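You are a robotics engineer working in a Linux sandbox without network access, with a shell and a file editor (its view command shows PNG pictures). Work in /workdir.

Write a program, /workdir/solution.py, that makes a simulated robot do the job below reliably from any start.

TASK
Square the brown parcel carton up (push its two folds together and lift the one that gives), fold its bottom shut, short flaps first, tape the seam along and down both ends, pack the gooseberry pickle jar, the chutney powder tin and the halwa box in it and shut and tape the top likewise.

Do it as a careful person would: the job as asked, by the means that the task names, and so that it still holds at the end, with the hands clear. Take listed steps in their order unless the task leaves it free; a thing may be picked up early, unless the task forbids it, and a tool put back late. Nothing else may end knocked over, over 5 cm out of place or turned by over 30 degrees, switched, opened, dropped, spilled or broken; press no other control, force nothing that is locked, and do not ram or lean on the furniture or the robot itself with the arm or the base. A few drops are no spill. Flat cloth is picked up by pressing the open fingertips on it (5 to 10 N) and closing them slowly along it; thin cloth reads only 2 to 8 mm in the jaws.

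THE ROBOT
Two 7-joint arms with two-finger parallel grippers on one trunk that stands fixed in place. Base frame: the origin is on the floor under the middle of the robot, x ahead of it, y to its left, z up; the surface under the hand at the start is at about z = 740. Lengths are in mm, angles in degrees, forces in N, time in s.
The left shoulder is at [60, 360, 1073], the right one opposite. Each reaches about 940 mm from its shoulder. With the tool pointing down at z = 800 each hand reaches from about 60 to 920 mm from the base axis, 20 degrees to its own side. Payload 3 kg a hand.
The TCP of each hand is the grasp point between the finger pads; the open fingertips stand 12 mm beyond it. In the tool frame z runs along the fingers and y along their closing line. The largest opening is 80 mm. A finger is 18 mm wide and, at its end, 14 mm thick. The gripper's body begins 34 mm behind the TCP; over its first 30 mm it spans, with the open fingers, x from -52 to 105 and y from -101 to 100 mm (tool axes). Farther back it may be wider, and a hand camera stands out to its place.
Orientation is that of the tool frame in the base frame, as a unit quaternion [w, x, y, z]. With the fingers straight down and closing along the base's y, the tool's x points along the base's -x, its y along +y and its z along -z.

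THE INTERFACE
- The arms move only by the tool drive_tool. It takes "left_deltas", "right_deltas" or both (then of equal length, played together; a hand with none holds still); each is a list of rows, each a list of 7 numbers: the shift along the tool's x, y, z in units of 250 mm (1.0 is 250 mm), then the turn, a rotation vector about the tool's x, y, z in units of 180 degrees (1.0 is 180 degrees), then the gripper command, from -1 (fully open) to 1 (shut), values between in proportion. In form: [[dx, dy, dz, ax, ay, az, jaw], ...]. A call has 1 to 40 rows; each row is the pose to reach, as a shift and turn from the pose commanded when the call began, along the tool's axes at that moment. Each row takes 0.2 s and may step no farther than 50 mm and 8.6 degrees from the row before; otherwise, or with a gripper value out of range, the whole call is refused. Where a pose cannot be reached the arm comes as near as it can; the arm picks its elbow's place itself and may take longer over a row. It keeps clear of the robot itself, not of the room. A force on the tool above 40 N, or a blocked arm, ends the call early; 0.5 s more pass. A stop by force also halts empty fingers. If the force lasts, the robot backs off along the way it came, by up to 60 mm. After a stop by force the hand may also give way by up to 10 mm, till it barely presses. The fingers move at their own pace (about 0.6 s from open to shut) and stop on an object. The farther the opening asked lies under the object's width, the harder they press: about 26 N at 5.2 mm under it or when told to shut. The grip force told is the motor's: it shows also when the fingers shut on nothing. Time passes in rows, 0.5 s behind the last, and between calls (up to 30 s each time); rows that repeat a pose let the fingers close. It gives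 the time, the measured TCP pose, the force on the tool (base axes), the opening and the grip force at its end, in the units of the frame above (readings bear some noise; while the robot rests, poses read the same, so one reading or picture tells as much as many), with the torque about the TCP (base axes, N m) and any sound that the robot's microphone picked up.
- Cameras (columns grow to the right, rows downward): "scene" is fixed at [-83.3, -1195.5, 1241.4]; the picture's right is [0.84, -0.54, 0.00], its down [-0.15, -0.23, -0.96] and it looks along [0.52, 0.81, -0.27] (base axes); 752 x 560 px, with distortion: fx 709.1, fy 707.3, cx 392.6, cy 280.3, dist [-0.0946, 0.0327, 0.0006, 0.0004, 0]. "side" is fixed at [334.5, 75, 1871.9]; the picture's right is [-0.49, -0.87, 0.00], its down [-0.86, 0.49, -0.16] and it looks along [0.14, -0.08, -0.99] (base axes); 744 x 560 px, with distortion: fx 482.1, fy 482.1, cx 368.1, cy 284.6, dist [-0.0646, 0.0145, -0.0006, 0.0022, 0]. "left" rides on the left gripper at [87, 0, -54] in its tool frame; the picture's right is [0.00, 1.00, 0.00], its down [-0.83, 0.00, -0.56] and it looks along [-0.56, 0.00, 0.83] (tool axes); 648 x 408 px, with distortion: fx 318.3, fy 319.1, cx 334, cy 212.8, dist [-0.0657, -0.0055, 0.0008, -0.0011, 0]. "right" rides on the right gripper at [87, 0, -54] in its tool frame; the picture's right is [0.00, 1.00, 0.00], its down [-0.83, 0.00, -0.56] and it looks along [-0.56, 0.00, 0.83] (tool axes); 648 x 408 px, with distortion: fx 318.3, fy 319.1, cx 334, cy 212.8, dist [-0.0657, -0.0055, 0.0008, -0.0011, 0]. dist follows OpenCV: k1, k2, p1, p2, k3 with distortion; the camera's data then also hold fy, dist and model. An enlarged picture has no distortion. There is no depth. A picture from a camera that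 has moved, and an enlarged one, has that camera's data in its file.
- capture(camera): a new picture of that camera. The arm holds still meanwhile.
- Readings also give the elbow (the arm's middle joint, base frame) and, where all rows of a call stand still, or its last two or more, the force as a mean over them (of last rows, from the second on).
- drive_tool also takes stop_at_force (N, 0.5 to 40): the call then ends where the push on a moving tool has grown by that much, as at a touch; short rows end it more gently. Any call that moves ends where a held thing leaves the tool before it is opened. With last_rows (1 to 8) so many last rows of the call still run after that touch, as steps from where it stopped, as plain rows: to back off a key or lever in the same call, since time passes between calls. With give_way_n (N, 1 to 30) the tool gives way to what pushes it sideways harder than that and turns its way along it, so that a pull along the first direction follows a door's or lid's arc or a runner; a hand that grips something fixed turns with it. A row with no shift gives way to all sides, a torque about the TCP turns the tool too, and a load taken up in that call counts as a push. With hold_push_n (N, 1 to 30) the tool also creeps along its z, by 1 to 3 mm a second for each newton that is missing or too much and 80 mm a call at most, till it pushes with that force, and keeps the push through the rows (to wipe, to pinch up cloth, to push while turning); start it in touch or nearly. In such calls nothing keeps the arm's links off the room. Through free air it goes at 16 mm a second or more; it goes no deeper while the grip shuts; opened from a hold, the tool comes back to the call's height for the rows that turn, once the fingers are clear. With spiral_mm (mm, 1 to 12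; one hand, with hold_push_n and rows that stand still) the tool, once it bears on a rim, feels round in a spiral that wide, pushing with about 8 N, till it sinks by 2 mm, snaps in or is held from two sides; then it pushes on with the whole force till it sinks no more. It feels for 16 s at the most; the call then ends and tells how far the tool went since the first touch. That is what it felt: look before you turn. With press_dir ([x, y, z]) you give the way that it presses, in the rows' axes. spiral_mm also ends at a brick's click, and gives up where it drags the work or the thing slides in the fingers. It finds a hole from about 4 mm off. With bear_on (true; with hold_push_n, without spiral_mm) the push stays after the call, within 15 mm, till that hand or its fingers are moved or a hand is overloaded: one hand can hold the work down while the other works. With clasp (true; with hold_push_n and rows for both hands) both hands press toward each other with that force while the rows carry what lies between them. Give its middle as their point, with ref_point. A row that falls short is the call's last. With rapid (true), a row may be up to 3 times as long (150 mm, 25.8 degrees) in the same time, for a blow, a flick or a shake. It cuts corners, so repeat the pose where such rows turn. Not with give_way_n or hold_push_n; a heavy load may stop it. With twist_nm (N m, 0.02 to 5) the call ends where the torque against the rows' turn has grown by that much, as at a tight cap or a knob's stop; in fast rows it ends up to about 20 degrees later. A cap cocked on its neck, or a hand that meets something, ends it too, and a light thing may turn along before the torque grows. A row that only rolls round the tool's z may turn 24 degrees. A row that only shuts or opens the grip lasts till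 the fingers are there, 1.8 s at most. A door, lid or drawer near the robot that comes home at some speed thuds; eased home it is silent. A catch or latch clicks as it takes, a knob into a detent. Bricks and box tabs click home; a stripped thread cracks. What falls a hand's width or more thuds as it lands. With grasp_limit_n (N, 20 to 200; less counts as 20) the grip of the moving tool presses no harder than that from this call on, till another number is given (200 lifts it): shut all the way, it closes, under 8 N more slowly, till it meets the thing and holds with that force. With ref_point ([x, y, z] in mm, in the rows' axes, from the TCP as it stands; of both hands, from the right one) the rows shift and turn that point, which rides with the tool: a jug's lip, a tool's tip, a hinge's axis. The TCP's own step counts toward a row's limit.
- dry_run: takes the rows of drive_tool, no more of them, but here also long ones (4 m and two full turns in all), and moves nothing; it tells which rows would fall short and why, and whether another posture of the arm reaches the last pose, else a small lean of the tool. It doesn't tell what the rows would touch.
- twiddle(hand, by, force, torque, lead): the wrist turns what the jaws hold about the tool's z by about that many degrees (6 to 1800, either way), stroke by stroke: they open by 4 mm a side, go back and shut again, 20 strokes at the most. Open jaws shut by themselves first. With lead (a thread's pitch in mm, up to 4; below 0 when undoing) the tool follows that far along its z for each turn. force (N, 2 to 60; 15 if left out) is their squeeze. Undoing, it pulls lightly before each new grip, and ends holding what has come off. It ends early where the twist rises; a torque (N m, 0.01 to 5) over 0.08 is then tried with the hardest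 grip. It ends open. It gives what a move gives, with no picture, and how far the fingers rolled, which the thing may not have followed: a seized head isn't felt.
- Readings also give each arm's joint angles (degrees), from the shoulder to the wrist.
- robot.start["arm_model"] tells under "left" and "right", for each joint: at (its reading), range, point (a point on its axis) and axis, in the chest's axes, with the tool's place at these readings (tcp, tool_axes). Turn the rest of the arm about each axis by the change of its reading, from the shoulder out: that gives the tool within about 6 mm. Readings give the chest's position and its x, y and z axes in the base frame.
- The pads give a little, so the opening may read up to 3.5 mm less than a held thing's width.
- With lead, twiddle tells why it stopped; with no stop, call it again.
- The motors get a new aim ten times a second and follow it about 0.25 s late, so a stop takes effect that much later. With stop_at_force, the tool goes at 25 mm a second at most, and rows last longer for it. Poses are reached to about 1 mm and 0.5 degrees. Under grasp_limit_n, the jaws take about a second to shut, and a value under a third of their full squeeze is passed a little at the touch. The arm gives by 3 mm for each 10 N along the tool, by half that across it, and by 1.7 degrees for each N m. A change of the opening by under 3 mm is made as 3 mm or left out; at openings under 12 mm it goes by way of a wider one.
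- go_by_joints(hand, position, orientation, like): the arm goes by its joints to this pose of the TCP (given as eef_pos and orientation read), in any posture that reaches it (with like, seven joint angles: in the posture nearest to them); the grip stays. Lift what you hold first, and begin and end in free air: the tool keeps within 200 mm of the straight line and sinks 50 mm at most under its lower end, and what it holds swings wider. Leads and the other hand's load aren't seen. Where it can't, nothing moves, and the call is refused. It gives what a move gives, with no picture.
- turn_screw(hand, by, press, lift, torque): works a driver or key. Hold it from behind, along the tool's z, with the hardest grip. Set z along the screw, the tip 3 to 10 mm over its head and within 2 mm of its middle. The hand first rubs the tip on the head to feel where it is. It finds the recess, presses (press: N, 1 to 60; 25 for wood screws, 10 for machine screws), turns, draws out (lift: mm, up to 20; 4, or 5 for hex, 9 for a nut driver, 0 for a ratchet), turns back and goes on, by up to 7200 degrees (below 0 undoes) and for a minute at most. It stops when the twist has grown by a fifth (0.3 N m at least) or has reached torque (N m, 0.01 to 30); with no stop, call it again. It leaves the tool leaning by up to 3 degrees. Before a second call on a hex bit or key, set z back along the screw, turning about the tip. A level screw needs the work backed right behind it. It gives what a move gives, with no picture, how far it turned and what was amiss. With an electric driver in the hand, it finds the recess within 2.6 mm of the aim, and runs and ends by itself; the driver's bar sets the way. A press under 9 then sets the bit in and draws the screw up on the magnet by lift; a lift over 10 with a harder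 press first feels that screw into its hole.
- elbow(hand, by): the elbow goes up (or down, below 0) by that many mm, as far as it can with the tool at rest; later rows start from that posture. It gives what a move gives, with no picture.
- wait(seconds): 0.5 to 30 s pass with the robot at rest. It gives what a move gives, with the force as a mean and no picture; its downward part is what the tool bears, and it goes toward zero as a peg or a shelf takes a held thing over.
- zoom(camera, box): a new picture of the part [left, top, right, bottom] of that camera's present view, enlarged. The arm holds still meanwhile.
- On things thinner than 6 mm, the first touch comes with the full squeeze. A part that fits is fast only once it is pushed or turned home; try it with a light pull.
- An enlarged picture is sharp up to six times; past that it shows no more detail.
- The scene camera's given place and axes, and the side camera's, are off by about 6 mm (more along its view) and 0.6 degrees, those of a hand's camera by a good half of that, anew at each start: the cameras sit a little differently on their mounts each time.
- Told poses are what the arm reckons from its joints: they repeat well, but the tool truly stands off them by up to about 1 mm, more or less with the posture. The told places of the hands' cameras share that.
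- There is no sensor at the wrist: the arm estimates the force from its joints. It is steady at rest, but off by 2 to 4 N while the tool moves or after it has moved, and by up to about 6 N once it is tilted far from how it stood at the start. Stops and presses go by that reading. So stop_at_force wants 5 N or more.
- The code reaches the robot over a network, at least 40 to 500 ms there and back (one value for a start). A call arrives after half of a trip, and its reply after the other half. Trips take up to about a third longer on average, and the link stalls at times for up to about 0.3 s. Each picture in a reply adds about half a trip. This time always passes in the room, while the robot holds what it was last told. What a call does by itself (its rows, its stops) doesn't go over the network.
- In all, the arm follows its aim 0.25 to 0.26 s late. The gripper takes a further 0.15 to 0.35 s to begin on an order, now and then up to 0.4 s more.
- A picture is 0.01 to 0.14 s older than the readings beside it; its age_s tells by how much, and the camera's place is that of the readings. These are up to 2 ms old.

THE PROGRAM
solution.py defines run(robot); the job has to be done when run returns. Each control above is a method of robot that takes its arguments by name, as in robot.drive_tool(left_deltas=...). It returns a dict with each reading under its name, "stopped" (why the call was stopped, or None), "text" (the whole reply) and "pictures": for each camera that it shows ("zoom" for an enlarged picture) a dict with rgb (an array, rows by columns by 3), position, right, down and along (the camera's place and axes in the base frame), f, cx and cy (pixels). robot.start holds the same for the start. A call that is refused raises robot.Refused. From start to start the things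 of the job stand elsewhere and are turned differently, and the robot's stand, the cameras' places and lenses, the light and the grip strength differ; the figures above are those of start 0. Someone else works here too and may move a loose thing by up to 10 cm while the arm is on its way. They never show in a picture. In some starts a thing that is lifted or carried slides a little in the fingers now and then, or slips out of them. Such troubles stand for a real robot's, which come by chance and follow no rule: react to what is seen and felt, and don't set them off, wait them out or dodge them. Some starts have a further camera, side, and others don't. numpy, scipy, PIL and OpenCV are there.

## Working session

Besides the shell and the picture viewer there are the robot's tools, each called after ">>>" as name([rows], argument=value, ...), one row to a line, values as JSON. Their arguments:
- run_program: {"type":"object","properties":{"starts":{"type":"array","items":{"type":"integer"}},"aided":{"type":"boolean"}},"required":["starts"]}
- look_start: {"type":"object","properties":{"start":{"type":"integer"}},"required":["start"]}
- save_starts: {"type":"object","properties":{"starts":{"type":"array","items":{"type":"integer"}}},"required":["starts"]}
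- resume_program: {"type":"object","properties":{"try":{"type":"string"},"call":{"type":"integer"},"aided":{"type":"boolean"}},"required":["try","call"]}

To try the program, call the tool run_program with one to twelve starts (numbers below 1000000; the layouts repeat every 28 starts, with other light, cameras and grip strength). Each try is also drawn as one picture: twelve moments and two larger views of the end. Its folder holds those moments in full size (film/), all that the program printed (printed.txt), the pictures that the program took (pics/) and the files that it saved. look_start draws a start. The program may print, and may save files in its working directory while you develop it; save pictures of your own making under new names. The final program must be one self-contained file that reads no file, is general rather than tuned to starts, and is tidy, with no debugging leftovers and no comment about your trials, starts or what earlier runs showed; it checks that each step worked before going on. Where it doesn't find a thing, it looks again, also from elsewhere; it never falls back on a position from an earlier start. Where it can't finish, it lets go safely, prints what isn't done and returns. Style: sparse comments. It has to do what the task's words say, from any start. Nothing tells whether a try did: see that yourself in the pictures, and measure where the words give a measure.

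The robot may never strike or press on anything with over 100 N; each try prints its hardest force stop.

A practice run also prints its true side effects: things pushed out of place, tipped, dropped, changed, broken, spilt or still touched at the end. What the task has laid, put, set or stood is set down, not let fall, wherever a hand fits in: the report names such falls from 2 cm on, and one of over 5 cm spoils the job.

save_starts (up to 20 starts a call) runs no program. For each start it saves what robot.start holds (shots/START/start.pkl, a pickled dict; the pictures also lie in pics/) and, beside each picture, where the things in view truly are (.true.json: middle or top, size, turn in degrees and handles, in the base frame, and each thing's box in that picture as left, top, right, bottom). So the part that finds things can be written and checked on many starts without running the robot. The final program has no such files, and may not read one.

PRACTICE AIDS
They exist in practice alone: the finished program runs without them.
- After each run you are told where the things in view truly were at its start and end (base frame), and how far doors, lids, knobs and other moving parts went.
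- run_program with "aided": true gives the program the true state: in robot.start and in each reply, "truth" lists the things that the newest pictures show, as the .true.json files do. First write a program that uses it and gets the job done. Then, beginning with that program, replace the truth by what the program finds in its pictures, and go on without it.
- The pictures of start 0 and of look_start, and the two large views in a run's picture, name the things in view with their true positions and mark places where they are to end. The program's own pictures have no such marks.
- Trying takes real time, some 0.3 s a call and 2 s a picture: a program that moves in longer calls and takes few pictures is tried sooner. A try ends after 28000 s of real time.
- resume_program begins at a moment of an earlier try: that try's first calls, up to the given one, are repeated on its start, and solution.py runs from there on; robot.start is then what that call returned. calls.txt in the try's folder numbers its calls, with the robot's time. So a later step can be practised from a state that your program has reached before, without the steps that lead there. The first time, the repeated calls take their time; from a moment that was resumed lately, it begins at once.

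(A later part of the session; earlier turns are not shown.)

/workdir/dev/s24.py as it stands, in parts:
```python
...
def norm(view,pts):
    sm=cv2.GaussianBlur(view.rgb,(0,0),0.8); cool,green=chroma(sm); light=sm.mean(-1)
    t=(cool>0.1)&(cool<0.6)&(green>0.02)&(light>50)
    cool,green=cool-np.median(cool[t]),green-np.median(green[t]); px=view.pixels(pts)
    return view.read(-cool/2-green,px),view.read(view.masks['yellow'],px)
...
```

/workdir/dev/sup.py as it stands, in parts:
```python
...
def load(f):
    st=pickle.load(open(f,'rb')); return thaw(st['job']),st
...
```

>>> run_program(starts=[170,171,172,173,174,175,176,177,178,179])

```text
start 170: the program ran to its end; ended at 812 s after 314 calls; force stops 0; side effects: none; picture: runs/147_start170/film.png
truly, at the start (base frame, mm): brown parcel carton middle [589.0, -202.0, 742.0], turned -67.0 degrees; gooseberry pickle jar middle [614.0, 47.0, 782.0], turned -39.0 degrees; brown parcel carton inside top [548.0, -220.0, 813.0], turned -67.0 degrees; chutney powder tin middle [671.0, 117.0, 783.0], turned -39.0 degrees; halwa box middle [728.0, 187.0, 778.0], turned -39.0 degrees; food board middle [671.0, 117.0, 744.0], turned -39.0 degrees; brown parcel carton back wall middle [644.0, -330.0, 751.0], turned to 178.0 degrees (shut 90.0, open 0.0); brown parcel carton back bottom flap middle [565.0, -365.0, 751.0], turned to 0.0 degrees (shut 90.0, open 0.0); brown parcel carton left wall middle [577.0, -174.0, 748.0], turned to 2.0 degrees (shut 90.0, open 0.0); brown parcel carton right bottom flap middle [580.0, -391.0, 744.0], turned to -0.0 degrees (shut 90.0, open 0.0); brown parcel carton front bottom flap middle [509.0, -236.0, 742.0], turned to 0.0 degrees (shut 90.0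, open 0.0); brown parcel carton left bottom flap middle [501.0, -207.0, 748.0], turned to 0.0 degrees (shut 90.0, open 0.0); brown parcel carton back top flap middle [723.0, -296.0, 751.0], turned to 0.0 degrees (shut 90.0, open 0.0); brown parcel carton front top flap middle [668.0, -168.0, 742.0], turned to 0.0 degrees (shut 90.0, open 0.0); brown parcel carton left top flap middle [652.0, -142.0, 748.0], turned to 0.0 degrees (shut 90.0, open 0.0); blue tape gun middle [597.0, -544.0, 769.0], turned 13.0 degrees
truly, at the end (base frame, mm): brown parcel carton middle [599.0, -193.0, 792.0], turned -131.0 degrees; gooseberry pickle jar middle [497.0, -185.0, 781.0], turned -11.0 degrees; brown parcel carton inside top [545.0, -146.0, 748.0], turned -131.0 degrees; chutney powder tin middle [594.0, -108.0, 782.0], turned 70.0 degrees; halwa box middle [543.0, -149.0, 777.0], turned -70.0 degrees; brown parcel carton right top flap middle [498.0, -197.0, 839.0], turned to 90.0 degrees (shut 90.0, open 0.0); brown parcel carton back top flap middle [513.0, -127.0, 843.0], turned to 90.3 degrees (shut 90.0, open 0.0); brown parcel carton left top flap middle [587.0, -99.0, 839.0], turned to 90.0 degrees (shut 90.0, open 0.0); brown parcel carton front top flap middle [572.0, -169.0, 843.0], turned to 90.3 degrees (shut 90.0, open 0.0); brown parcel carton right wall middle [476.0, -225.0, 792.0], turned to 87.2 degrees (shut 90.0, open 0.0); brown parcel carton back wall middle [486.0, -103.0, 792.0], turned to 92.8 degrees (shut 90.0, open 0.0)
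truly, parts that move: brown parcel carton back wall turns from 90 (shut) to 0 (open) degrees: 178 at the start, 85.5 to 178 on the way, 92.8 at the end; brown parcel carton back bottom flap turns from 90 (shut) to 0 (open) degrees: 0 at the start, -5.3 to 90.3 on the way, 90 at the end; brown parcel carton left wall turns from 90 (shut) to 0 (open) degrees: 2 at the start, 2 to 94.5 on the way, 87.2 at the end; brown parcel carton right bottom flap turns from 90 (shut) to 0 (open) degrees: -0 at the start, -0.1 to 104.9 on the way, 89.7 at the end; brown parcel carton front bottom flap turns from 90 (shut) to 0 (open) degrees: 0 at the start, -2.1 to 90.3 on the way, 90 at the end; brown parcel carton left bottom flap turns from 90 (shut) to 0 (open) degrees: 0 at the start, 0 to 105.2 on the way, 89.7 at the end; brown parcel carton back top flap turns from 90 (shut) to 0 (open) degrees: 0 at the start, -76.2 to 90.3 on the way, 90.3 at the end; brown parcel carton front top flap turns from 90 (shut) to 0 (open) degrees: 0 at the start, -74.7 to 90.3 on the way, 90.3 at the end
The carton is packed and taped.

start 171: the program ran to its end; ended at 818 s after 328 calls; force stops 0; side effects: none; picture: runs/147_start171/film.png
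truly, at the start (base frame, mm): brown parcel carton middle [571.0, -185.0, 742.0], turned -31.0 degrees; gooseberry pickle jar middle [429.0, 109.0, 782.0], turned -62.0 degrees; brown parcel carton inside top [548.0, -223.0, 813.0], turned -31.0 degrees; chutney powder tin middle [508.0, 151.0, 783.0], turned -62.0 degrees; halwa box middle [588.0, 192.0, 778.0], turned -62.0 degrees; brown parcel carton front bottom flap middle [526.0, -259.0, 742.0], turned to 0.0 degrees (shut 90.0, open 0.0); brown parcel carton left bottom flap middle [503.0, -240.0, 748.0], turned to 0.0 degrees (shut 90.0, open 0.0); brown parcel carton back bottom flap middle [646.0, -332.0, 751.0], turned to 0.0 degrees (shut 90.0, open 0.0); brown parcel carton left wall middle [546.0, -170.0, 748.0], turned to 2.0 degrees (shut 90.0, open 0.0); brown parcel carton back wall middle [691.0, -258.0, 751.0], turned to 178.0 degrees (shut 90.0, open 0.0); brown parcel carton right bottom flap middle [674.0, -344.0, 744.0], turned to -0.0 degrees (shut 90.0, open 0.0); brown parcel carton left top flap middle [588.0, -99.0, 748.0], turned to 0.0 degrees (shut 90.0, open 0.0); brown parcel carton front top flap middle [616.0, -112.0, 742.0], turned to 0.0 degrees (shut 90.0, open 0.0); brown parcel carton back top flap middle [736.0, -184.0, 751.0], turned to 0.0 degrees (shut 90.0, open 0.0); food board middle [508.0, 151.0, 744.0], turned -62.0 degrees; blue tape gun middle [568.0, -503.0, 769.0], turned 22.0 degrees
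truly, at the end (base frame, mm): brown parcel carton middle [542.0, -162.0, 792.0], turned -124.0 degrees; gooseberry pickle jar middle [439.0, -168.0, 781.0], turned -64.0 degrees; brown parcel carton inside top [482.0, -122.0, 748.0], turned -124.0 degrees; chutney powder tin middle [525.0, -76.0, 782.0], turned -45.0 degrees; halwa box middle [481.0, -125.0, 777.0], turned -62.0 degrees; brown parcel carton right top flap middle [442.0, -179.0, 839.0], turned to 89.8 degrees (shut 90.0, open 0.0); brown parcel carton back top flap middle [448.0, -108.0, 843.0], turned to 90.0 degrees (shut 90.0, open 0.0); brown parcel carton left top flap middle [518.0, -70.0, 839.0], turned to 89.8 degrees (shut 90.0, open 0.0); brown parcel carton front top flap middle [512.0, -142.0, 843.0], turned to 90.2 degrees (shut 90.0, open 0.0); brown parcel carton right wall middle [424.0, -210.0, 792.0], turned to 87.2 degrees (shut 90.0, open 0.0)
truly, parts that move: brown parcel carton front bottom flap turns from 90 (shut) to 0 (open) degrees: 0 at the start, -1.8 to 90.1 on the way, 90 at the end; brown parcel carton left bottom flap turns from 90 (shut) to 0 (open) degrees: 0 at the start, 0 to 105.4 on the way, 89.7 at the end; brown parcel carton back bottom flap turns from 90 (shut) to 0 (open) degrees: 0 at the start, -4.4 to 90.3 on the way, 90 at the end; brown parcel carton left wall turns from 90 (shut) to 0 (open) degrees: 2 at the start, 2 to 95.4 on the way, 87.2 at the end; brown parcel carton back wall turns from 90 (shut) to 0 (open) degrees: 178 at the start, 84.6 to 178 on the way, 92.8 at the end; brown parcel carton right bottom flap turns from 90 (shut) to 0 (open) degrees: -0 at the start, -0 to 105.5 on the way, 89.7 at the end; brown parcel carton left top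 flap turns from 90 (shut) to 0 (open) degrees: 0 at the start, 0 to 90.1 on the way, 89.8 at the end; brown parcel carton front top flap turns from 90 (shut) to 0 (open) degrees: 0 at the start, -75.9 to 90.2 on the way, 90.2 at the end
The carton is packed and taped.

start 172: the program ran to its end; ended at 710 s after 312 calls; force stops 0; side effects: none; picture: runs/147_start172/film.png
truly, at the start (base frame, mm): brown parcel carton middle [631.0, -101.0, 742.0], turned -73.0 degrees; gooseberry pickle jar middle [487.0, 149.0, 782.0], turned -36.0 degrees; brown parcel carton inside top [589.0, -113.0, 813.0], turned -73.0 degrees; chutney powder tin middle [540.0, 222.0, 783.0], turned -36.0 degrees; halwa box middle [593.0, 295.0, 778.0], turned -36.0 degrees; brown parcel carton back bottom flap middle [589.0, -259.0, 751.0], turned to 0.0 degrees (shut 90.0, open 0.0); brown parcel carton right bottom flap middle [601.0, -287.0, 744.0], turned to -0.0 degrees (shut 90.0, open 0.0); brown parcel carton back wall middle [671.0, -235.0, 751.0], turned to 178.0 degrees (shut 90.0, open 0.0); brown parcel carton front bottom flap middle [549.0, -125.0, 742.0], turned to 0.0 degrees (shut 90.0, open 0.0); blue tape gun middle [594.0, -433.0, 769.0], turned 13.0 degrees; brown parcel carton left bottom flap middle [544.0, -95.0, 748.0], turned to 0.0 degrees (shut 90.0, open 0.0); brown parcel carton left wall middle [623.0, -72.0, 748.0], turned to 2.0 degrees (shut 90.0, open 0.0); food board middle [540.0, 222.0, 744.0], turned -36.0 degrees; brown parcel carton back top flap middle [754.0, -210.0, 751.0], turned to 0.0 degrees (shut 90.0, open 0.0); brown parcel carton right top flap middle [759.0, -240.0, 744.0], turned to -0.0 degrees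 (shut 90.0, open 0.0); brown parcel carton front top flap middle [714.0, -76.0, 742.0], turned to 0.0 degrees (shut 90.0, open 0.0)
truly, at the end (base frame, mm): brown parcel carton middle [586.0, -143.0, 792.0], turned -130.0 degrees; gooseberry pickle jar middle [479.0, -142.0, 781.0], turned -64.0 degrees; brown parcel carton inside top [531.0, -97.0, 748.0], turned -130.0 degrees; chutney powder tin middle [577.0, -60.0, 782.0], turned 55.0 degrees; brown parcel carton right top flap middle [485.0, -149.0, 839.0], turned to 89.7 degrees (shut 90.0, open 0.0); brown parcel carton back top flap middle [499.0, -79.0, 843.0], turned to 90.0 degrees (shut 90.0, open 0.0); brown parcel carton left top flap middle [572.0, -49.0, 839.0], turned to 89.7 degrees (shut 90.0, open 0.0); brown parcel carton front top flap middle [559.0, -120.0, 843.0], turned to 90.0 degrees (shut 90.0, open 0.0); brown parcel carton right wall middle [463.0, -177.0, 792.0], turned to 87.2 degrees (shut 90.0, open 0.0); brown parcel carton back wall middle [472.0, -56.0, 792.0], turned to 92.8 degrees (shut 90.0, open 0.0)
truly, parts that move: brown parcel carton back bottom flap turns from 90 (shut) to 0 (open) degrees: 0 at the start, -1.9 to 90.1 on the way, 90 at the end; brown parcel carton right bottom flap turns from 90 (shut) to 0 (open) degrees: -0 at the start, -0 to 105.6 on the way, 89.7 at the end; brown parcel carton back wall turns from 90 (shut) to 0 (open) degrees: 178 at the start, 85.7 to 178 on the way, 92.8 at the end; brown parcel carton front bottom flap turns from 90 (shut) to 0 (open) degrees: 0 at the start, -2 to 90.1 on the way, 90 at the end; brown parcel carton left bottom flap turns from 90 (shut) to 0 (open) degrees: 0 at the start, 0 to 105.1 on the way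, 89.7 at the end; brown parcel carton left wall turns from 90 (shut) to 0 (open) degrees: 2 at the start, 2 to 94.3 on the way, 87.2 at the end; brown parcel carton back top flap turns from 90 (shut) to 0 (open) degrees: 0 at the start, -78.4 to 90 on the way, 90 at the end; brown parcel carton right top flap turns from 90 (shut) to 0 (open) degrees: -0 at the start, -0 to 109.9 on the way, 89.7 at the end
The carton is packed and taped.

start 173: the program ran to its end; ended at 735 s after 340 calls; force stops 0; side effects: none; picture: runs/147_start173/film.png
truly, at the start (base frame, mm): brown parcel carton middle [623.0, -68.0, 742.0], turned -93.0 degrees; gooseberry pickle jar middle [569.0, 321.0, 782.0], turned -165.0 degrees; brown parcel carton inside top [579.0, -66.0, 813.0], turned -93.0 degrees; chutney powder tin middle [592.0, 234.0, 783.0], turned -165.0 degrees; halwa box middle [615.0, 147.0, 778.0], turned -165.0 degrees; brown parcel carton back wall middle [616.0, -208.0, 751.0], turned to 178.0 degrees (shut 90.0, open 0.0); brown parcel carton back top flap middle [702.0, -212.0, 751.0], turned to 0.0 degrees (shut 90.0, open 0.0); blue tape gun middle [581.0, -390.0, 769.0], turned 9.0 degrees; brown parcel carton back bottom flap middle [529.0, -203.0, 751.0], turned to 0.0 degrees (shut 90.0, open 0.0); brown parcel carton right bottom flap middle [532.0, -233.0, 744.0], turned to -0.0 degrees (shut 90.0, open 0.0); food board middle [592.0, 234.0, 744.0], turned -165.0 degrees; brown parcel carton front top flap middle [709.0, -73.0, 742.0], turned to 0.0 degrees (shut 90.0, open 0.0); brown parcel carton left wall middle [625.0, -38.0, 748.0], turned to 2.0 degrees (shut 90.0, open 0.0); brown parcel carton left top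 flap middle [707.0, -42.0, 748.0], turned to 0.0 degrees (shut 90.0, open 0.0); brown parcel carton front bottom flap middle [537.0, -63.0, 742.0], turned to 0.0 degrees (shut 90.0, open 0.0); brown parcel carton left bottom flap middle [542.0, -34.0, 748.0], turned to 0.0 degrees (shut 90.0, open 0.0)
truly, at the end (base frame, mm): brown parcel carton middle [583.0, -177.0, 792.0], turned -128.0 degrees; gooseberry pickle jar middle [480.0, -182.0, 781.0], turned -172.0 degrees; brown parcel carton inside top [526.0, -133.0, 748.0], turned -128.0 degrees; chutney powder tin middle [574.0, -95.0, 782.0], turned 6.0 degrees; halwa box middle [525.0, -138.0, 777.0], turned 113.0 degrees; brown parcel carton right top flap middle [482.0, -187.0, 839.0], turned to 90.0 degrees (shut 90.0, open 0.0); brown parcel carton back top flap middle [494.0, -116.0, 843.0], turned to 90.3 degrees (shut 90.0, open 0.0); brown parcel carton left top flap middle [567.0, -85.0, 839.0], turned to 90.0 degrees (shut 90.0, open 0.0); brown parcel carton front top flap middle [555.0, -155.0, 843.0], turned to 90.3 degrees (shut 90.0, open 0.0); brown parcel carton right wall middle [461.0, -216.0, 792.0], turned to 87.2 degrees (shut 90.0, open 0.0); brown parcel carton back wall middle [466.0, -94.0, 792.0], turned to 92.8 degrees (shut 90.0, open 0.0)
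truly, parts that move: brown parcel carton back wall turns from 90 (shut) to 0 (open) degrees: 178 at the start, 85.2 to 178 on the way, 92.8 at the end; brown parcel carton back top flap turns from 90 (shut) to 0 (open) degrees: 0 at the start, -74.4 to 90.3 on the way, 90.3 at the end; brown parcel carton back bottom flap turns from 90 (shut) to 0 (open) degrees: 0 at the start, -1.3 to 90.3 on the way, 90 at the end; brown parcel carton right bottom flap turns from 90 (shut) to 0 (open) degrees: -0 at the start, -0 to 105.7 on the way, 89.7 at the end; brown parcel carton front top flap turns from 90 (shut) to 0 (open) degrees: 0 at the start, -72.9 to 90.3 on the way, 90.3 at the end; brown parcel carton left wall turns from 90 (shut) to 0 (open) degrees: 2 at the start, 2 to 94.8 on the way, 87.2 at the end; brown parcel carton left top flap turns from 90 (shut) to 0 (open) degrees: 0 at the start, -0.3 to 102.2 on the way, 90 at the end; brown parcel carton front bottom flap turns from 90 (shut) to 0 (open) degrees: 0 at the start, -1.8 to 90.3 on the way, 90 at the end
Interrupted: stopped in row 6 (left hand): the held thing left the tool; the commanded pose is now the measured one
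The carton is packed and taped.

start 174: the program ran to its end; ended at 706 s after 321 calls; force stops 0; side effects: none; picture: runs/147_start174/film.png
truly, at the start (base frame, mm): brown parcel carton middle [477.0, -138.0, 742.0], turned -96.0 degrees; gooseberry pickle jar middle [562.0, 189.0, 782.0], turned 139.0 degrees; brown parcel carton inside top [433.0, -133.0, 813.0], turned -96.0 degrees; chutney powder tin middle [503.0, 121.0, 783.0], turned 139.0 degrees; halwa box middle [444.0, 52.0, 778.0], turned 139.0 degrees; brown parcel carton back top flap middle [549.0, -286.0, 751.0], turned to 0.0 degrees (shut 90.0, open 0.0); brown parcel carton back wall middle [463.0, -277.0, 751.0], turned to 178.0 degrees (shut 90.0, open 0.0); food board middle [503.0, 121.0, 744.0], turned 139.0 degrees; brown parcel carton back bottom flap middle [377.0, -268.0, 751.0], turned to 0.0 degrees (shut 90.0, open 0.0); blue tape gun middle [494.0, -535.0, 769.0], turned 19.0 degrees; brown parcel carton front top flap middle [563.0, -147.0, 742.0], turned to 0.0 degrees (shut 90.0, open 0.0); brown parcel carton left top flap middle [562.0, -116.0, 748.0], turned to 0.0 degrees (shut 90.0, open 0.0); brown parcel carton left wall middle [480.0, -108.0, 748.0], turned to 2.0 degrees (shut 90.0, open 0.0); brown parcel carton front bottom flap middle [391.0, -129.0, 742.0], turned to 0.0 degrees (shut 90.0, open 0.0); brown parcel carton left bottom flap middle [398.0, -100.0, 748.0], turned to 0.0 degrees (shut 90.0, open 0.0); carton leaflet middle [815.0, -515.0, 873.0], turned -101.0 degrees
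truly, at the end (base frame, mm): brown parcel carton middle [558.0, -202.0, 792.0], turned -123.0 degrees; gooseberry pickle jar middle [457.0, -213.0, 781.0], turned 137.0 degrees; brown parcel carton inside top [498.0, -163.0, 748.0], turned -123.0 degrees; chutney powder tin middle [540.0, -120.0, 782.0], turned 157.0 degrees; halwa box middle [499.0, -164.0, 777.0], turned 119.0 degrees; brown parcel carton right top flap middle [459.0, -221.0, 839.0], turned to 89.7 degrees (shut 90.0, open 0.0); brown parcel carton back top flap middle [464.0, -149.0, 843.0], turned to 90.0 degrees (shut 90.0, open 0.0); brown parcel carton left top flap middle [533.0, -111.0, 839.0], turned to 89.7 degrees (shut 90.0, open 0.0); brown parcel carton front top flap middle [528.0, -183.0, 843.0], turned to 90.0 degrees (shut 90.0, open 0.0); brown parcel carton right wall middle [441.0, -252.0, 792.0], turned to 87.2 degrees (shut 90.0, open 0.0)
truly, parts that move: brown parcel carton back top flap turns from 90 (shut) to 0 (open) degrees: 0 at the start, -73 to 90 on the way, 90 at the end; brown parcel carton back wall turns from 90 (shut) to 0 (open) degrees: 178 at the start, 85.1 to 178 on the way, 92.8 at the end; brown parcel carton back bottom flap turns from 90 (shut) to 0 (open) degrees: 0 at the start, -4.2 to 90.3 on the way, 90 at the end; brown parcel carton front top flap turns from 90 (shut) to 0 (open) degrees: 0 at the start, -74.5 to 90.1 on the way, 90 at the end; brown parcel carton left top flap turns from 90 (shut) to 0 (open) degrees: 0 at the start, 0 to 106.7 on the way, 89.7 at the end; brown parcel carton left wall turns from 90 (shut) to 0 (open) degrees: 2 at the start, 2 to 94.9 on the way, 87.2 at the end; brown parcel carton front bottom flap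 turns from 90 (shut) to 0 (open) degrees: 0 at the start, -1.5 to 90.3 on the way, 90 at the end; brown parcel carton left bottom flap turns from 90 (shut) to 0 (open) degrees: 0 at the start, 0 to 105.1 on the way, 89.7 at the end
The carton is packed and taped.

start 175: the program ran to its end; ended at 690 s after 310 calls; force stops 0; side effects: none; picture: runs/147_start175/film.png
truly, at the start (base frame, mm): brown parcel carton middle [638.0, -57.0, 742.0], turned -89.0 degrees; gooseberry pickle jar middle [736.0, 161.0, 782.0], turned 73.0 degrees; brown parcel carton inside top [593.0, -57.0, 813.0], turned -89.0 degrees; chutney powder tin middle [650.0, 187.0, 783.0], turned 73.0 degrees; halwa box middle [563.0, 213.0, 778.0], turned 73.0 degrees; brown parcel carton back bottom flap middle [553.0, -198.0, 751.0], turned to 0.0 degrees (shut 90.0, open 0.0); brown parcel carton back wall middle [640.0, -197.0, 751.0], turned to 178.0 degrees (shut 90.0, open 0.0); brown parcel carton right bottom flap middle [558.0, -228.0, 744.0], turned to -0.0 degrees (shut 90.0, open 0.0); brown parcel carton right wall middle [640.0, -227.0, 744.0], turned to 2.0 degrees (shut 90.0, open 0.0); brown parcel carton back top flap middle [726.0, -195.0, 751.0], turned to 0.0 degrees (shut 90.0, open 0.0); brown parcel carton front bottom flap middle [551.0, -58.0, 742.0], turned to 0.0 degrees (shut 90.0, open 0.0); brown parcel carton left bottom flap middle [555.0, -28.0, 748.0], turned to 0.0 degrees (shut 90.0, open 0.0); brown parcel carton left wall middle [637.0, -27.0, 748.0], turned to 2.0 degrees (shut 90.0, open 0.0); food board middle [650.0, 187.0, 744.0], turned 73.0 degrees; brown parcel carton front top flap middle [724.0, -56.0, 742.0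], turned to 0.0 degrees (shut 90.0, open 0.0); brown parcel carton left top flap middle [720.0, -25.0, 748.0], turned to 0.0 degrees (shut 90.0, open 0.0)
truly, at the end (base frame, mm): brown parcel carton middle [579.0, -123.0, 792.0], turned -124.0 degrees; gooseberry pickle jar middle [478.0, -131.0, 781.0], turned 71.0 degrees; brown parcel carton inside top [520.0, -83.0, 748.0], turned -124.0 degrees; chutney powder tin middle [562.0, -43.0, 782.0], turned -111.0 degrees; halwa box middle [518.0, -85.0, 777.0], turned 117.0 degrees; brown parcel carton right top flap middle [480.0, -140.0, 839.0], turned to 89.7 degrees (shut 90.0, open 0.0); brown parcel carton back top flap middle [486.0, -68.0, 843.0], turned to 90.0 degrees (shut 90.0, open 0.0); brown parcel carton left top flap middle [557.0, -32.0, 839.0], turned to 89.7 degrees (shut 90.0, open 0.0); brown parcel carton front top flap middle [550.0, -103.0, 843.0], turned to 90.0 degrees (shut 90.0, open 0.0); brown parcel carton right wall middle [461.0, -170.0, 792.0], turned to 87.2 degrees (shut 90.0, open 0.0)
truly, parts that move: brown parcel carton back bottom flap turns from 90 (shut) to 0 (open) degrees: 0 at the start, -4.7 to 90.3 on the way, 90 at the end; brown parcel carton back wall turns from 90 (shut) to 0 (open) degrees: 178 at the start, 85.9 to 178 on the way, 92.8 at the end; brown parcel carton right bottom flap turns from 90 (shut) to 0 (open) degrees: -0 at the start, -0 to 105.1 on the way, 89.7 at the end; brown parcel carton right wall turns from 90 (shut) to 0 (open) degrees: 2 at the start, 2 to 94.1 on the way, 87.2 at the end; brown parcel carton back top flap turns from 90 (shut) to 0 (open) degrees: 0 at the start, -74.3 to 90 on the way, 90 at the end; brown parcel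 carton front bottom flap turns from 90 (shut) to 0 (open) degrees: 0 at the start, -2.7 to 90.1 on the way, 90 at the end; brown parcel carton left bottom flap turns from 90 (shut) to 0 (open) degrees: 0 at the start, 0 to 105.4 on the way, 89.7 at the end; brown parcel carton left wall turns from 90 (shut) to 0 (open) degrees: 2 at the start, 2 to 94.1 on the way, 87.2 at the end
The carton is packed and taped.

start 176: the program ran to its end; ended at 671 s after 304 calls; force stops 0; side effects: none; picture: runs/147_start176/film.png
truly, at the start (base frame, mm): brown parcel carton middle [590.0, -10.0, 742.0], turned -90.0 degrees; gooseberry pickle jar middle [541.0, 244.0, 782.0], turned -79.0 degrees; brown parcel carton inside top [545.0, -10.0, 813.0], turned -90.0 degrees; chutney powder tin middle [629.0, 261.0, 783.0], turned -79.0 degrees; halwa box middle [717.0, 278.0, 778.0], turned -79.0 degrees; brown parcel carton back top flap middle [676.0, -150.0, 751.0], turned to 0.0 degrees (shut 90.0, open 0.0); brown parcel carton back wall middle [590.0, -150.0, 751.0], turned to 178.0 degrees (shut 90.0, open 0.0); brown parcel carton right top flap middle [672.0, -180.0, 744.0], turned to -0.0 degrees (shut 90.0, open 0.0); brown parcel carton right wall middle [590.0, -180.0, 744.0], turned to 2.0 degrees (shut 90.0, open 0.0); brown parcel carton back bottom flap middle [504.0, -150.0, 751.0], turned to 0.0 degrees (shut 90.0, open 0.0); brown parcel carton front top flap middle [676.0, -10.0, 742.0], turned to 0.0 degrees (shut 90.0, open 0.0); brown parcel carton right bottom flap middle [508.0, -180.0, 744.0], turned to -0.0 degrees (shut 90.0, open 0.0); brown parcel carton left top flap middle [672.0, 20.0, 748.0], turned to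 0.0 degrees (shut 90.0, open 0.0); brown parcel carton left wall middle [590.0, 20.0, 748.0], turned to 2.0 degrees (shut 90.0, open 0.0); brown parcel carton front bottom flap middle [504.0, -10.0, 742.0], turned to 0.0 degrees (shut 90.0, open 0.0); food board middle [629.0, 261.0, 744.0], turned -79.0 degrees
truly, at the end (base frame, mm): brown parcel carton middle [585.0, -118.0, 792.0], turned -129.0 degrees; gooseberry pickle jar middle [478.0, -117.0, 781.0], turned -87.0 degrees; brown parcel carton inside top [529.0, -73.0, 748.0], turned -129.0 degrees; chutney powder tin middle [571.0, -35.0, 782.0], turned 93.0 degrees; halwa box middle [526.0, -77.0, 777.0], turned -67.0 degrees; brown parcel carton right top flap middle [484.0, -126.0, 839.0], turned to 90.0 degrees (shut 90.0, open 0.0); brown parcel carton back top flap middle [496.0, -56.0, 843.0], turned to 90.3 degrees (shut 90.0, open 0.0); brown parcel carton left top flap middle [569.0, -25.0, 839.0], turned to 90.0 degrees (shut 90.0, open 0.0); brown parcel carton front top flap middle [557.0, -95.0, 843.0], turned to 90.3 degrees (shut 90.0, open 0.0); brown parcel carton right wall middle [463.0, -155.0, 792.0], turned to 87.2 degrees (shut 90.0, open 0.0); brown parcel carton back wall middle [468.0, -33.0, 792.0], turned to 92.8 degrees (shut 90.0, open 0.0)
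truly, parts that move: brown parcel carton back top flap turns from 90 (shut) to 0 (open) degrees: 0 at the start, -76.9 to 90.3 on the way, 90.3 at the end; brown parcel carton back wall turns from 90 (shut) to 0 (open) degrees: 178 at the start, 85.5 to 178 on the way, 92.8 at the end; brown parcel carton right top flap turns from 90 (shut) to 0 (open) degrees: -0 at the start, -0 to 90 on the way, 90 at the end; brown parcel carton right wall turns from 90 (shut) to 0 (open) degrees: 2 at the start, 2 to 94.5 on the way, 87.2 at the end; brown parcel carton back bottom flap turns from 90 (shut) to 0 (open) degrees: 0 at the start, -2.2 to 90.3 on the way, 90 at the end; brown parcel carton front top flap turns from 90 (shut) to 0 (open) degrees: 0 at the start, -75.9 to 90.3 on the way, 90.3 at the end; brown parcel carton right bottom flap turns from 90 (shut) to 0 (open) degrees: -0 at the start, -0 to 105.3 on the way, 89.7 at the end; brown parcel carton left top flap turns from 90 (shut) to 0 (open) degrees: 0 at the start, -0.6 to 90 on the way, 90 at the end
The carton is packed and taped.

start 177: the program ran to its end; ended at 873 s after 354 calls; force stops 0; side effects: none; picture: runs/147_start177/film.png
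truly, at the start (base frame, mm): brown parcel carton middle [548.0, -78.0, 742.0], turned -80.0 degrees; gooseberry pickle jar middle [672.0, 163.0, 782.0], turned 81.0 degrees; brown parcel carton inside top [504.0, -86.0, 813.0], turned -80.0 degrees; chutney powder tin middle [583.0, 177.0, 783.0], turned 81.0 degrees; halwa box middle [494.0, 190.0, 778.0], turned 81.0 degrees; brown parcel carton back wall middle [573.0, -215.0, 751.0], turned to 178.0 degrees (shut 90.0, open 0.0); brown parcel carton right wall middle [579.0, -245.0, 744.0], turned to 2.0 degrees (shut 90.0, open 0.0); brown parcel carton back top flap middle [658.0, -200.0, 751.0], turned to 0.0 degrees (shut 90.0, open 0.0); brown parcel carton right top flap middle [660.0, -230.0, 744.0], turned to -0.0 degrees (shut 90.0, open 0.0); brown parcel carton back bottom flap middle [488.0, -231.0, 751.0], turned to 0.0 degrees (shut 90.0, open 0.0); brown parcel carton right bottom flap middle [498.0, -260.0, 744.0], turned to -0.0 degrees (shut 90.0, open 0.0); brown parcel carton front top flap middle [633.0, -62.0, 742.0], turned to 0.0 degrees (shut 90.0, open 0.0); brown parcel carton left wall middle [543.0, -48.0, 748.0], turned to 2.0 degrees (shut 90.0, open 0.0); brown parcel carton left top flap middle [624.0, -33.0, 748.0], turned to 0.0 degrees (shut 90.0, open 0.0); brown parcel carton front bottom flap middle [463.0, -93.0, 742.0], turned to 0.0 degrees (shut 90.0, open 0.0); food board middle [583.0, 177.0, 744.0], turned 81.0 degrees
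truly, at the end (base frame, mm): brown parcel carton middle [588.0, -151.0, 792.0], turned -130.0 degrees; gooseberry pickle jar middle [487.0, -147.0, 781.0], turned 72.0 degrees; brown parcel carton inside top [532.0, -105.0, 748.0], turned -130.0 degrees; chutney powder tin middle [575.0, -69.0, 782.0], turned -105.0 degrees; halwa box middle [529.0, -108.0, 777.0], turned 112.0 degrees; brown parcel carton right top flap middle [487.0, -157.0, 839.0], turned to 89.7 degrees (shut 90.0, open 0.0); brown parcel carton back top flap middle [500.0, -87.0, 843.0], turned to 90.1 degrees (shut 90.0, open 0.0); brown parcel carton left top flap middle [574.0, -57.0, 839.0], turned to 89.7 degrees (shut 90.0, open 0.0); brown parcel carton front top flap middle [560.0, -128.0, 843.0], turned to 90.0 degrees (shut 90.0, open 0.0); brown parcel carton right wall middle [465.0, -186.0, 792.0], turned to 87.2 degrees (shut 90.0, open 0.0); brown parcel carton back wall middle [473.0, -64.0, 792.0], turned to 92.8 degrees (shut 90.0, open 0.0)
truly, parts that move: brown parcel carton back wall turns from 90 (shut) to 0 (open) degrees: 178 at the start, 85.8 to 178 on the way, 92.8 at the end; brown parcel carton right wall turns from 90 (shut) to 0 (open) degrees: 2 at the start, 2 to 94.2 on the way, 87.2 at the end; brown parcel carton back top flap turns from 90 (shut) to 0 (open) degrees: 0 at the start, -75.1 to 90.1 on the way, 90.1 at the end; brown parcel carton right top flap turns from 90 (shut) to 0 (open) degrees: -0 at the start, -0 to 89.7 on the way, 89.7 at the end; brown parcel carton back bottom flap turns from 90 (shut) to 0 (open) degrees: 0 at the start, -2.4 to 90 on the way, 90 at the end; brown parcel carton right bottom flap turns from 90 (shut) to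 0 (open) degrees: -0 at the start, -0 to 105.7 on the way, 89.7 at the end; brown parcel carton front top flap turns from 90 (shut) to 0 (open) degrees: 0 at the start, -76 to 90.1 on the way, 90 at the end; brown parcel carton left wall turns from 90 (shut) to 0 (open) degrees: 2 at the start, 2 to 94.2 on the way, 87.2 at the end
Interrupted: stopped in row 9 (right hand): the held thing left the tool; the commanded pose is now the measured one
The carton is packed and taped.

start 178: the program ran to its end; ended at 817 s after 340 calls; force stops 1, the hardest at 47 N; side effects: none; picture: runs/147_start178/film.png
truly, at the start (base frame, mm): brown parcel carton middle [585.0, -77.0, 742.0], turned -38.0 degrees; gooseberry pickle jar middle [590.0, 184.0, 782.0], turned -98.0 degrees; brown parcel carton inside top [557.0, -113.0, 813.0], turned -38.0 degrees; chutney powder tin middle [679.0, 172.0, 783.0], turned -98.0 degrees; halwa box middle [768.0, 160.0, 778.0], turned -98.0 degrees; brown parcel carton left bottom flap middle [510.0, -124.0, 748.0], turned to 0.0 degrees (shut 90.0, open 0.0); brown parcel carton front bottom flap middle [532.0, -145.0, 742.0], turned to 0.0 degrees (shut 90.0, open 0.0); brown parcel carton back bottom flap middle [642.0, -232.0, 751.0], turned to 0.0 degrees (shut 90.0, open 0.0); brown parcel carton left wall middle [561.0, -59.0, 748.0], turned to 2.0 degrees (shut 90.0, open 0.0); brown parcel carton back wall middle [695.0, -164.0, 751.0], turned to 178.0 degrees (shut 90.0, open 0.0); food board middle [679.0, 172.0, 744.0], turned -98.0 degrees; brown parcel carton left top flap middle [612.0, 6.0, 748.0], turned to 0.0 degrees (shut 90.0, open 0.0); brown parcel carton front top flap middle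 [638.0, -9.0, 742.0], turned to 0.0 degrees (shut 90.0, open 0.0); brown parcel carton back top flap middle [748.0, -96.0, 751.0], turned to 0.0 degrees (shut 90.0, open 0.0); blue tape gun middle [617.0, -482.0, 769.0], turned 24.0 degrees
truly, at the end (base frame, mm): brown parcel carton middle [573.0, -158.0, 792.0], turned -133.0 degrees; gooseberry pickle jar middle [471.0, -147.0, 781.0], turned -111.0 degrees; brown parcel carton inside top [521.0, -109.0, 748.0], turned -133.0 degrees; chutney powder tin middle [574.0, -75.0, 782.0], turned 48.0 degrees; halwa box middle [521.0, -112.0, 777.0], turned -71.0 degrees; brown parcel carton right top flap middle [472.0, -158.0, 839.0], turned to 89.7 degrees (shut 90.0, open 0.0); brown parcel carton back top flap middle [490.0, -89.0, 843.0], turned to 90.0 degrees (shut 90.0, open 0.0); brown parcel carton front top flap middle [547.0, -133.0, 843.0], turned to 90.0 degrees (shut 90.0, open 0.0); brown parcel carton left top flap middle [565.0, -64.0, 839.0], turned to 89.7 degrees (shut 90.0, open 0.0); brown parcel carton right wall middle [449.0, -185.0, 792.0], turned to 87.2 degrees (shut 90.0, open 0.0); brown parcel carton back wall middle [464.0, -64.0, 792.0], turned to 92.8 degrees (shut 90.0, open 0.0)
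truly, parts that move: brown parcel carton left bottom flap turns from 90 (shut) to 0 (open) degrees: 0 at the start, 0 to 105.4 on the way, 89.7 at the end; brown parcel carton front bottom flap turns from 90 (shut) to 0 (open) degrees: 0 at the start, -1.9 to 90.1 on the way, 90 at the end; brown parcel carton back bottom flap turns from 90 (shut) to 0 (open) degrees: 0 at the start, -4.6 to 90.1 on the way, 90 at the end; brown parcel carton left wall turns from 90 (shut) to 0 (open) degrees: 2 at the start, 2 to 94.9 on the way, 87.2 at the end; brown parcel carton back wall turns from 90 (shut) to 0 (open) degrees: 178 at the start, 85.1 to 178 on the way, 92.8 at the end; brown parcel carton left top flap turns from 90 (shut) to 0 (open) degrees: 0 at the start, -0.5 to 102.9 on the way, 89.7 at the end; brown parcel carton front top flap turns from 90 (shut) to 0 (open) degrees: 0 at the start, -74.9 to 90 on the way, 90 at the end; brown parcel carton back top flap turns from 90 (shut) to 0 (open) degrees: 0 at the start, -73.4 to 90 on the way, 90 at the end
Interrupted: stopped in row 33 (right hand): the force on the tool passed its limit at 47 N (the readings are from after the stop); the commanded pose is now the measured one
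The carton is packed and taped.

start 179: the program ran to its end; ended at 746 s after 320 calls; force stops 0; side effects: none; picture: runs/147_start179/film.png
truly, at the start (base frame, mm): brown parcel carton middle [547.0, -85.0, 742.0], turned -79.0 degrees; gooseberry pickle jar middle [619.0, 295.0, 782.0], turned -140.0 degrees; brown parcel carton inside top [503.0, -94.0, 813.0], turned -79.0 degrees; chutney powder tin middle [677.0, 226.0, 783.0], turned -140.0 degrees; halwa box middle [734.0, 156.0, 778.0], turned -140.0 degrees; brown parcel carton back wall middle [573.0, -223.0, 751.0], turned to 178.0 degrees (shut 90.0, open 0.0); brown parcel carton back bottom flap middle [488.0, -239.0, 751.0], turned to 0.0 degrees (shut 90.0, open 0.0); brown parcel carton right wall middle [579.0, -253.0, 744.0], turned to 2.0 degrees (shut 90.0, open 0.0); brown parcel carton right bottom flap middle [498.0, -268.0, 744.0], turned to -0.0 degrees (shut 90.0, open 0.0); brown parcel carton back top flap middle [658.0, -207.0, 751.0], turned to 0.0 degrees (shut 90.0, open 0.0); brown parcel carton front bottom flap middle [462.0, -102.0, 742.0], turned to 0.0 degrees (shut 90.0, open 0.0); blue tape gun middle [599.0, -422.0, 769.0], turned 1.0 degrees; brown parcel carton left wall middle [541.0, -56.0, 748.0], turned to 2.0 degrees (shut 90.0, open 0.0); brown parcel carton left bottom flap middle [460.0, -71.0, 748.0], turned to 0.0 degrees (shut 90.0, open 0.0); brown parcel carton front top flap middle [632.0, -69.0, 742.0], turned to 0.0 degrees (shut 90.0, open 0.0); brown parcel carton left top flap middle [622.0, -40.0, 748.0], turned to 0.0 degrees (shut 90.0, open 0.0)
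truly, at the end (base frame, mm): brown parcel carton middle [584.0, -138.0, 792.0], turned -129.0 degrees; brown parcel carton inside top [529.0, -93.0, 748.0], turned -129.0 degrees; chutney powder tin middle [574.0, -54.0, 782.0], turned -10.0 degrees; halwa box middle [527.0, -95.0, 777.0], turned -68.0 degrees; brown parcel carton right top flap middle [484.0, -146.0, 839.0], turned to 90.0 degrees (shut 90.0, open 0.0); brown parcel carton back top flap middle [496.0, -75.0, 843.0], turned to 90.3 degrees (shut 90.0, open 0.0); brown parcel carton left top flap middle [569.0, -45.0, 839.0], turned to 90.0 degrees (shut 90.0, open 0.0); brown parcel carton front top flap middle [557.0, -115.0, 843.0], turned to 90.3 degrees (shut 90.0, open 0.0); brown parcel carton right wall middle [462.0, -174.0, 792.0], turned to 87.2 degrees (shut 90.0, open 0.0); brown parcel carton back wall middle [469.0, -53.0, 792.0], turned to 92.8 degrees (shut 90.0, open 0.0)
truly, parts that move: brown parcel carton back wall turns from 90 (shut) to 0 (open) degrees: 178 at the start, 85.5 to 178 on the way, 92.8 at the end; brown parcel carton back bottom flap turns from 90 (shut) to 0 (open) degrees: 0 at the start, -5.2 to 90.3 on the way, 90 at the end; brown parcel carton right wall turns from 90 (shut) to 0 (open) degrees: 2 at the start, 2 to 94.5 on the way, 87.2 at the end; brown parcel carton right bottom flap turns from 90 (shut) to 0 (open) degrees: -0 at the start, -0 to 104.2 on the way, 89.7 at the end; brown parcel carton back top flap turns from 90 (shut) to 0 (open) degrees: 0 at the start, -77.3 to 90.3 on the way, 90.3 at the end; brown parcel carton front bottom flap turns from 90 (shut) to 0 (open) degrees: 0 at the start, -2.2 to 90.3 on the way, 90 at the end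; brown parcel carton left wall turns from 90 (shut) to 0 (open) degrees: 2 at the start, 2 to 94.5 on the way, 87.2 at the end; brown parcel carton left bottom flap turns from 90 (shut) to 0 (open) degrees: 0 at the start, 0 to 105.4 on the way, 89.7 at the end
The carton is packed and taped.
```

```bash
cd /workdir && cat > dev/verify.py <<'EOF'
import sys,glob,json,numpy as np
from PIL import Image,ImageDraw
def sheet(dirs,out):
    rows=[]
    for d in dirs:
        P=[]
        for f in sorted(glob.glob(d+'/pics/*_left.json')+glob.glob(d+'/pics/*_right.json')):
            j=json.load(open(f)); P.append((f[:-5]+'.png',np.array(j['position']),np.array(j['along']),'left' in f.split('/')[-1]))
        pairs=[(a,b) for a,b in zip(P,P[1:]) if a[3] and not b[3] and int(b[0].split('/')[-1][:3])-int(a[0].split('/')[-1][:3])==1]
        ends=[i for i,(a,b) in enumerate(pairs) if abs(a[1][2]-1078)<6 and abs(b[1][2]-1078)<6 and abs(np.linalg.norm(a[1]-b[1])-620)<25]
        gaps=[k for k in range(len(ends)-1) if ends[k+1]-ends[k]>5]
        bot,top=pairs[ends[gaps[0]]],pairs[ends[-1]]
        first_top=ends[gaps[0]+1]
        def lids(p):
            a=np.array(Image.open(p[0][0]).convert('RGB')).astype(int)[90:300,200:470]; return ((a[...,1]>a[...,2]+70)&(a[...,1]>0.72*a[...,0])).sum()
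        packed=pairs[first_top-4]
        def crop(p,box): return Image.open(p[0]).convert('RGB').crop(box).resize((260,190))
        E=(174,50,494,284); K=(214,110,454,286)
        ims=[crop(bot[0],E),crop(bot[1],E),crop(packed[0],K),crop(top[0],E),crop(top[1],E)]
        row=Image.new('RGB',(1300,190))
        for i,m in enumerate(ims): row.paste(m,(260*i,0))
        ImageDraw.Draw(row).text((4,4),d.split('_start')[-1]+f' passes {len(ends)}',fill='white'); rows.append(row)
    S=Image.new('RGB',(1300,190*len(rows)))
    for i,r in enumerate(rows): S.paste(r,(0,190*i))
    S.save(out)
ds=sorted(glob.glob(f'/workdir/runs/{sys.argv[1]}_start*'))
h=(len(ds)+1)//2
sheet(ds[:h],'/workdir/view/va.png'); sheet(ds[h:],'/workdir/view/vb.png')
EOF
python3 dev/verify.py 147
```

```text
(no output)
```

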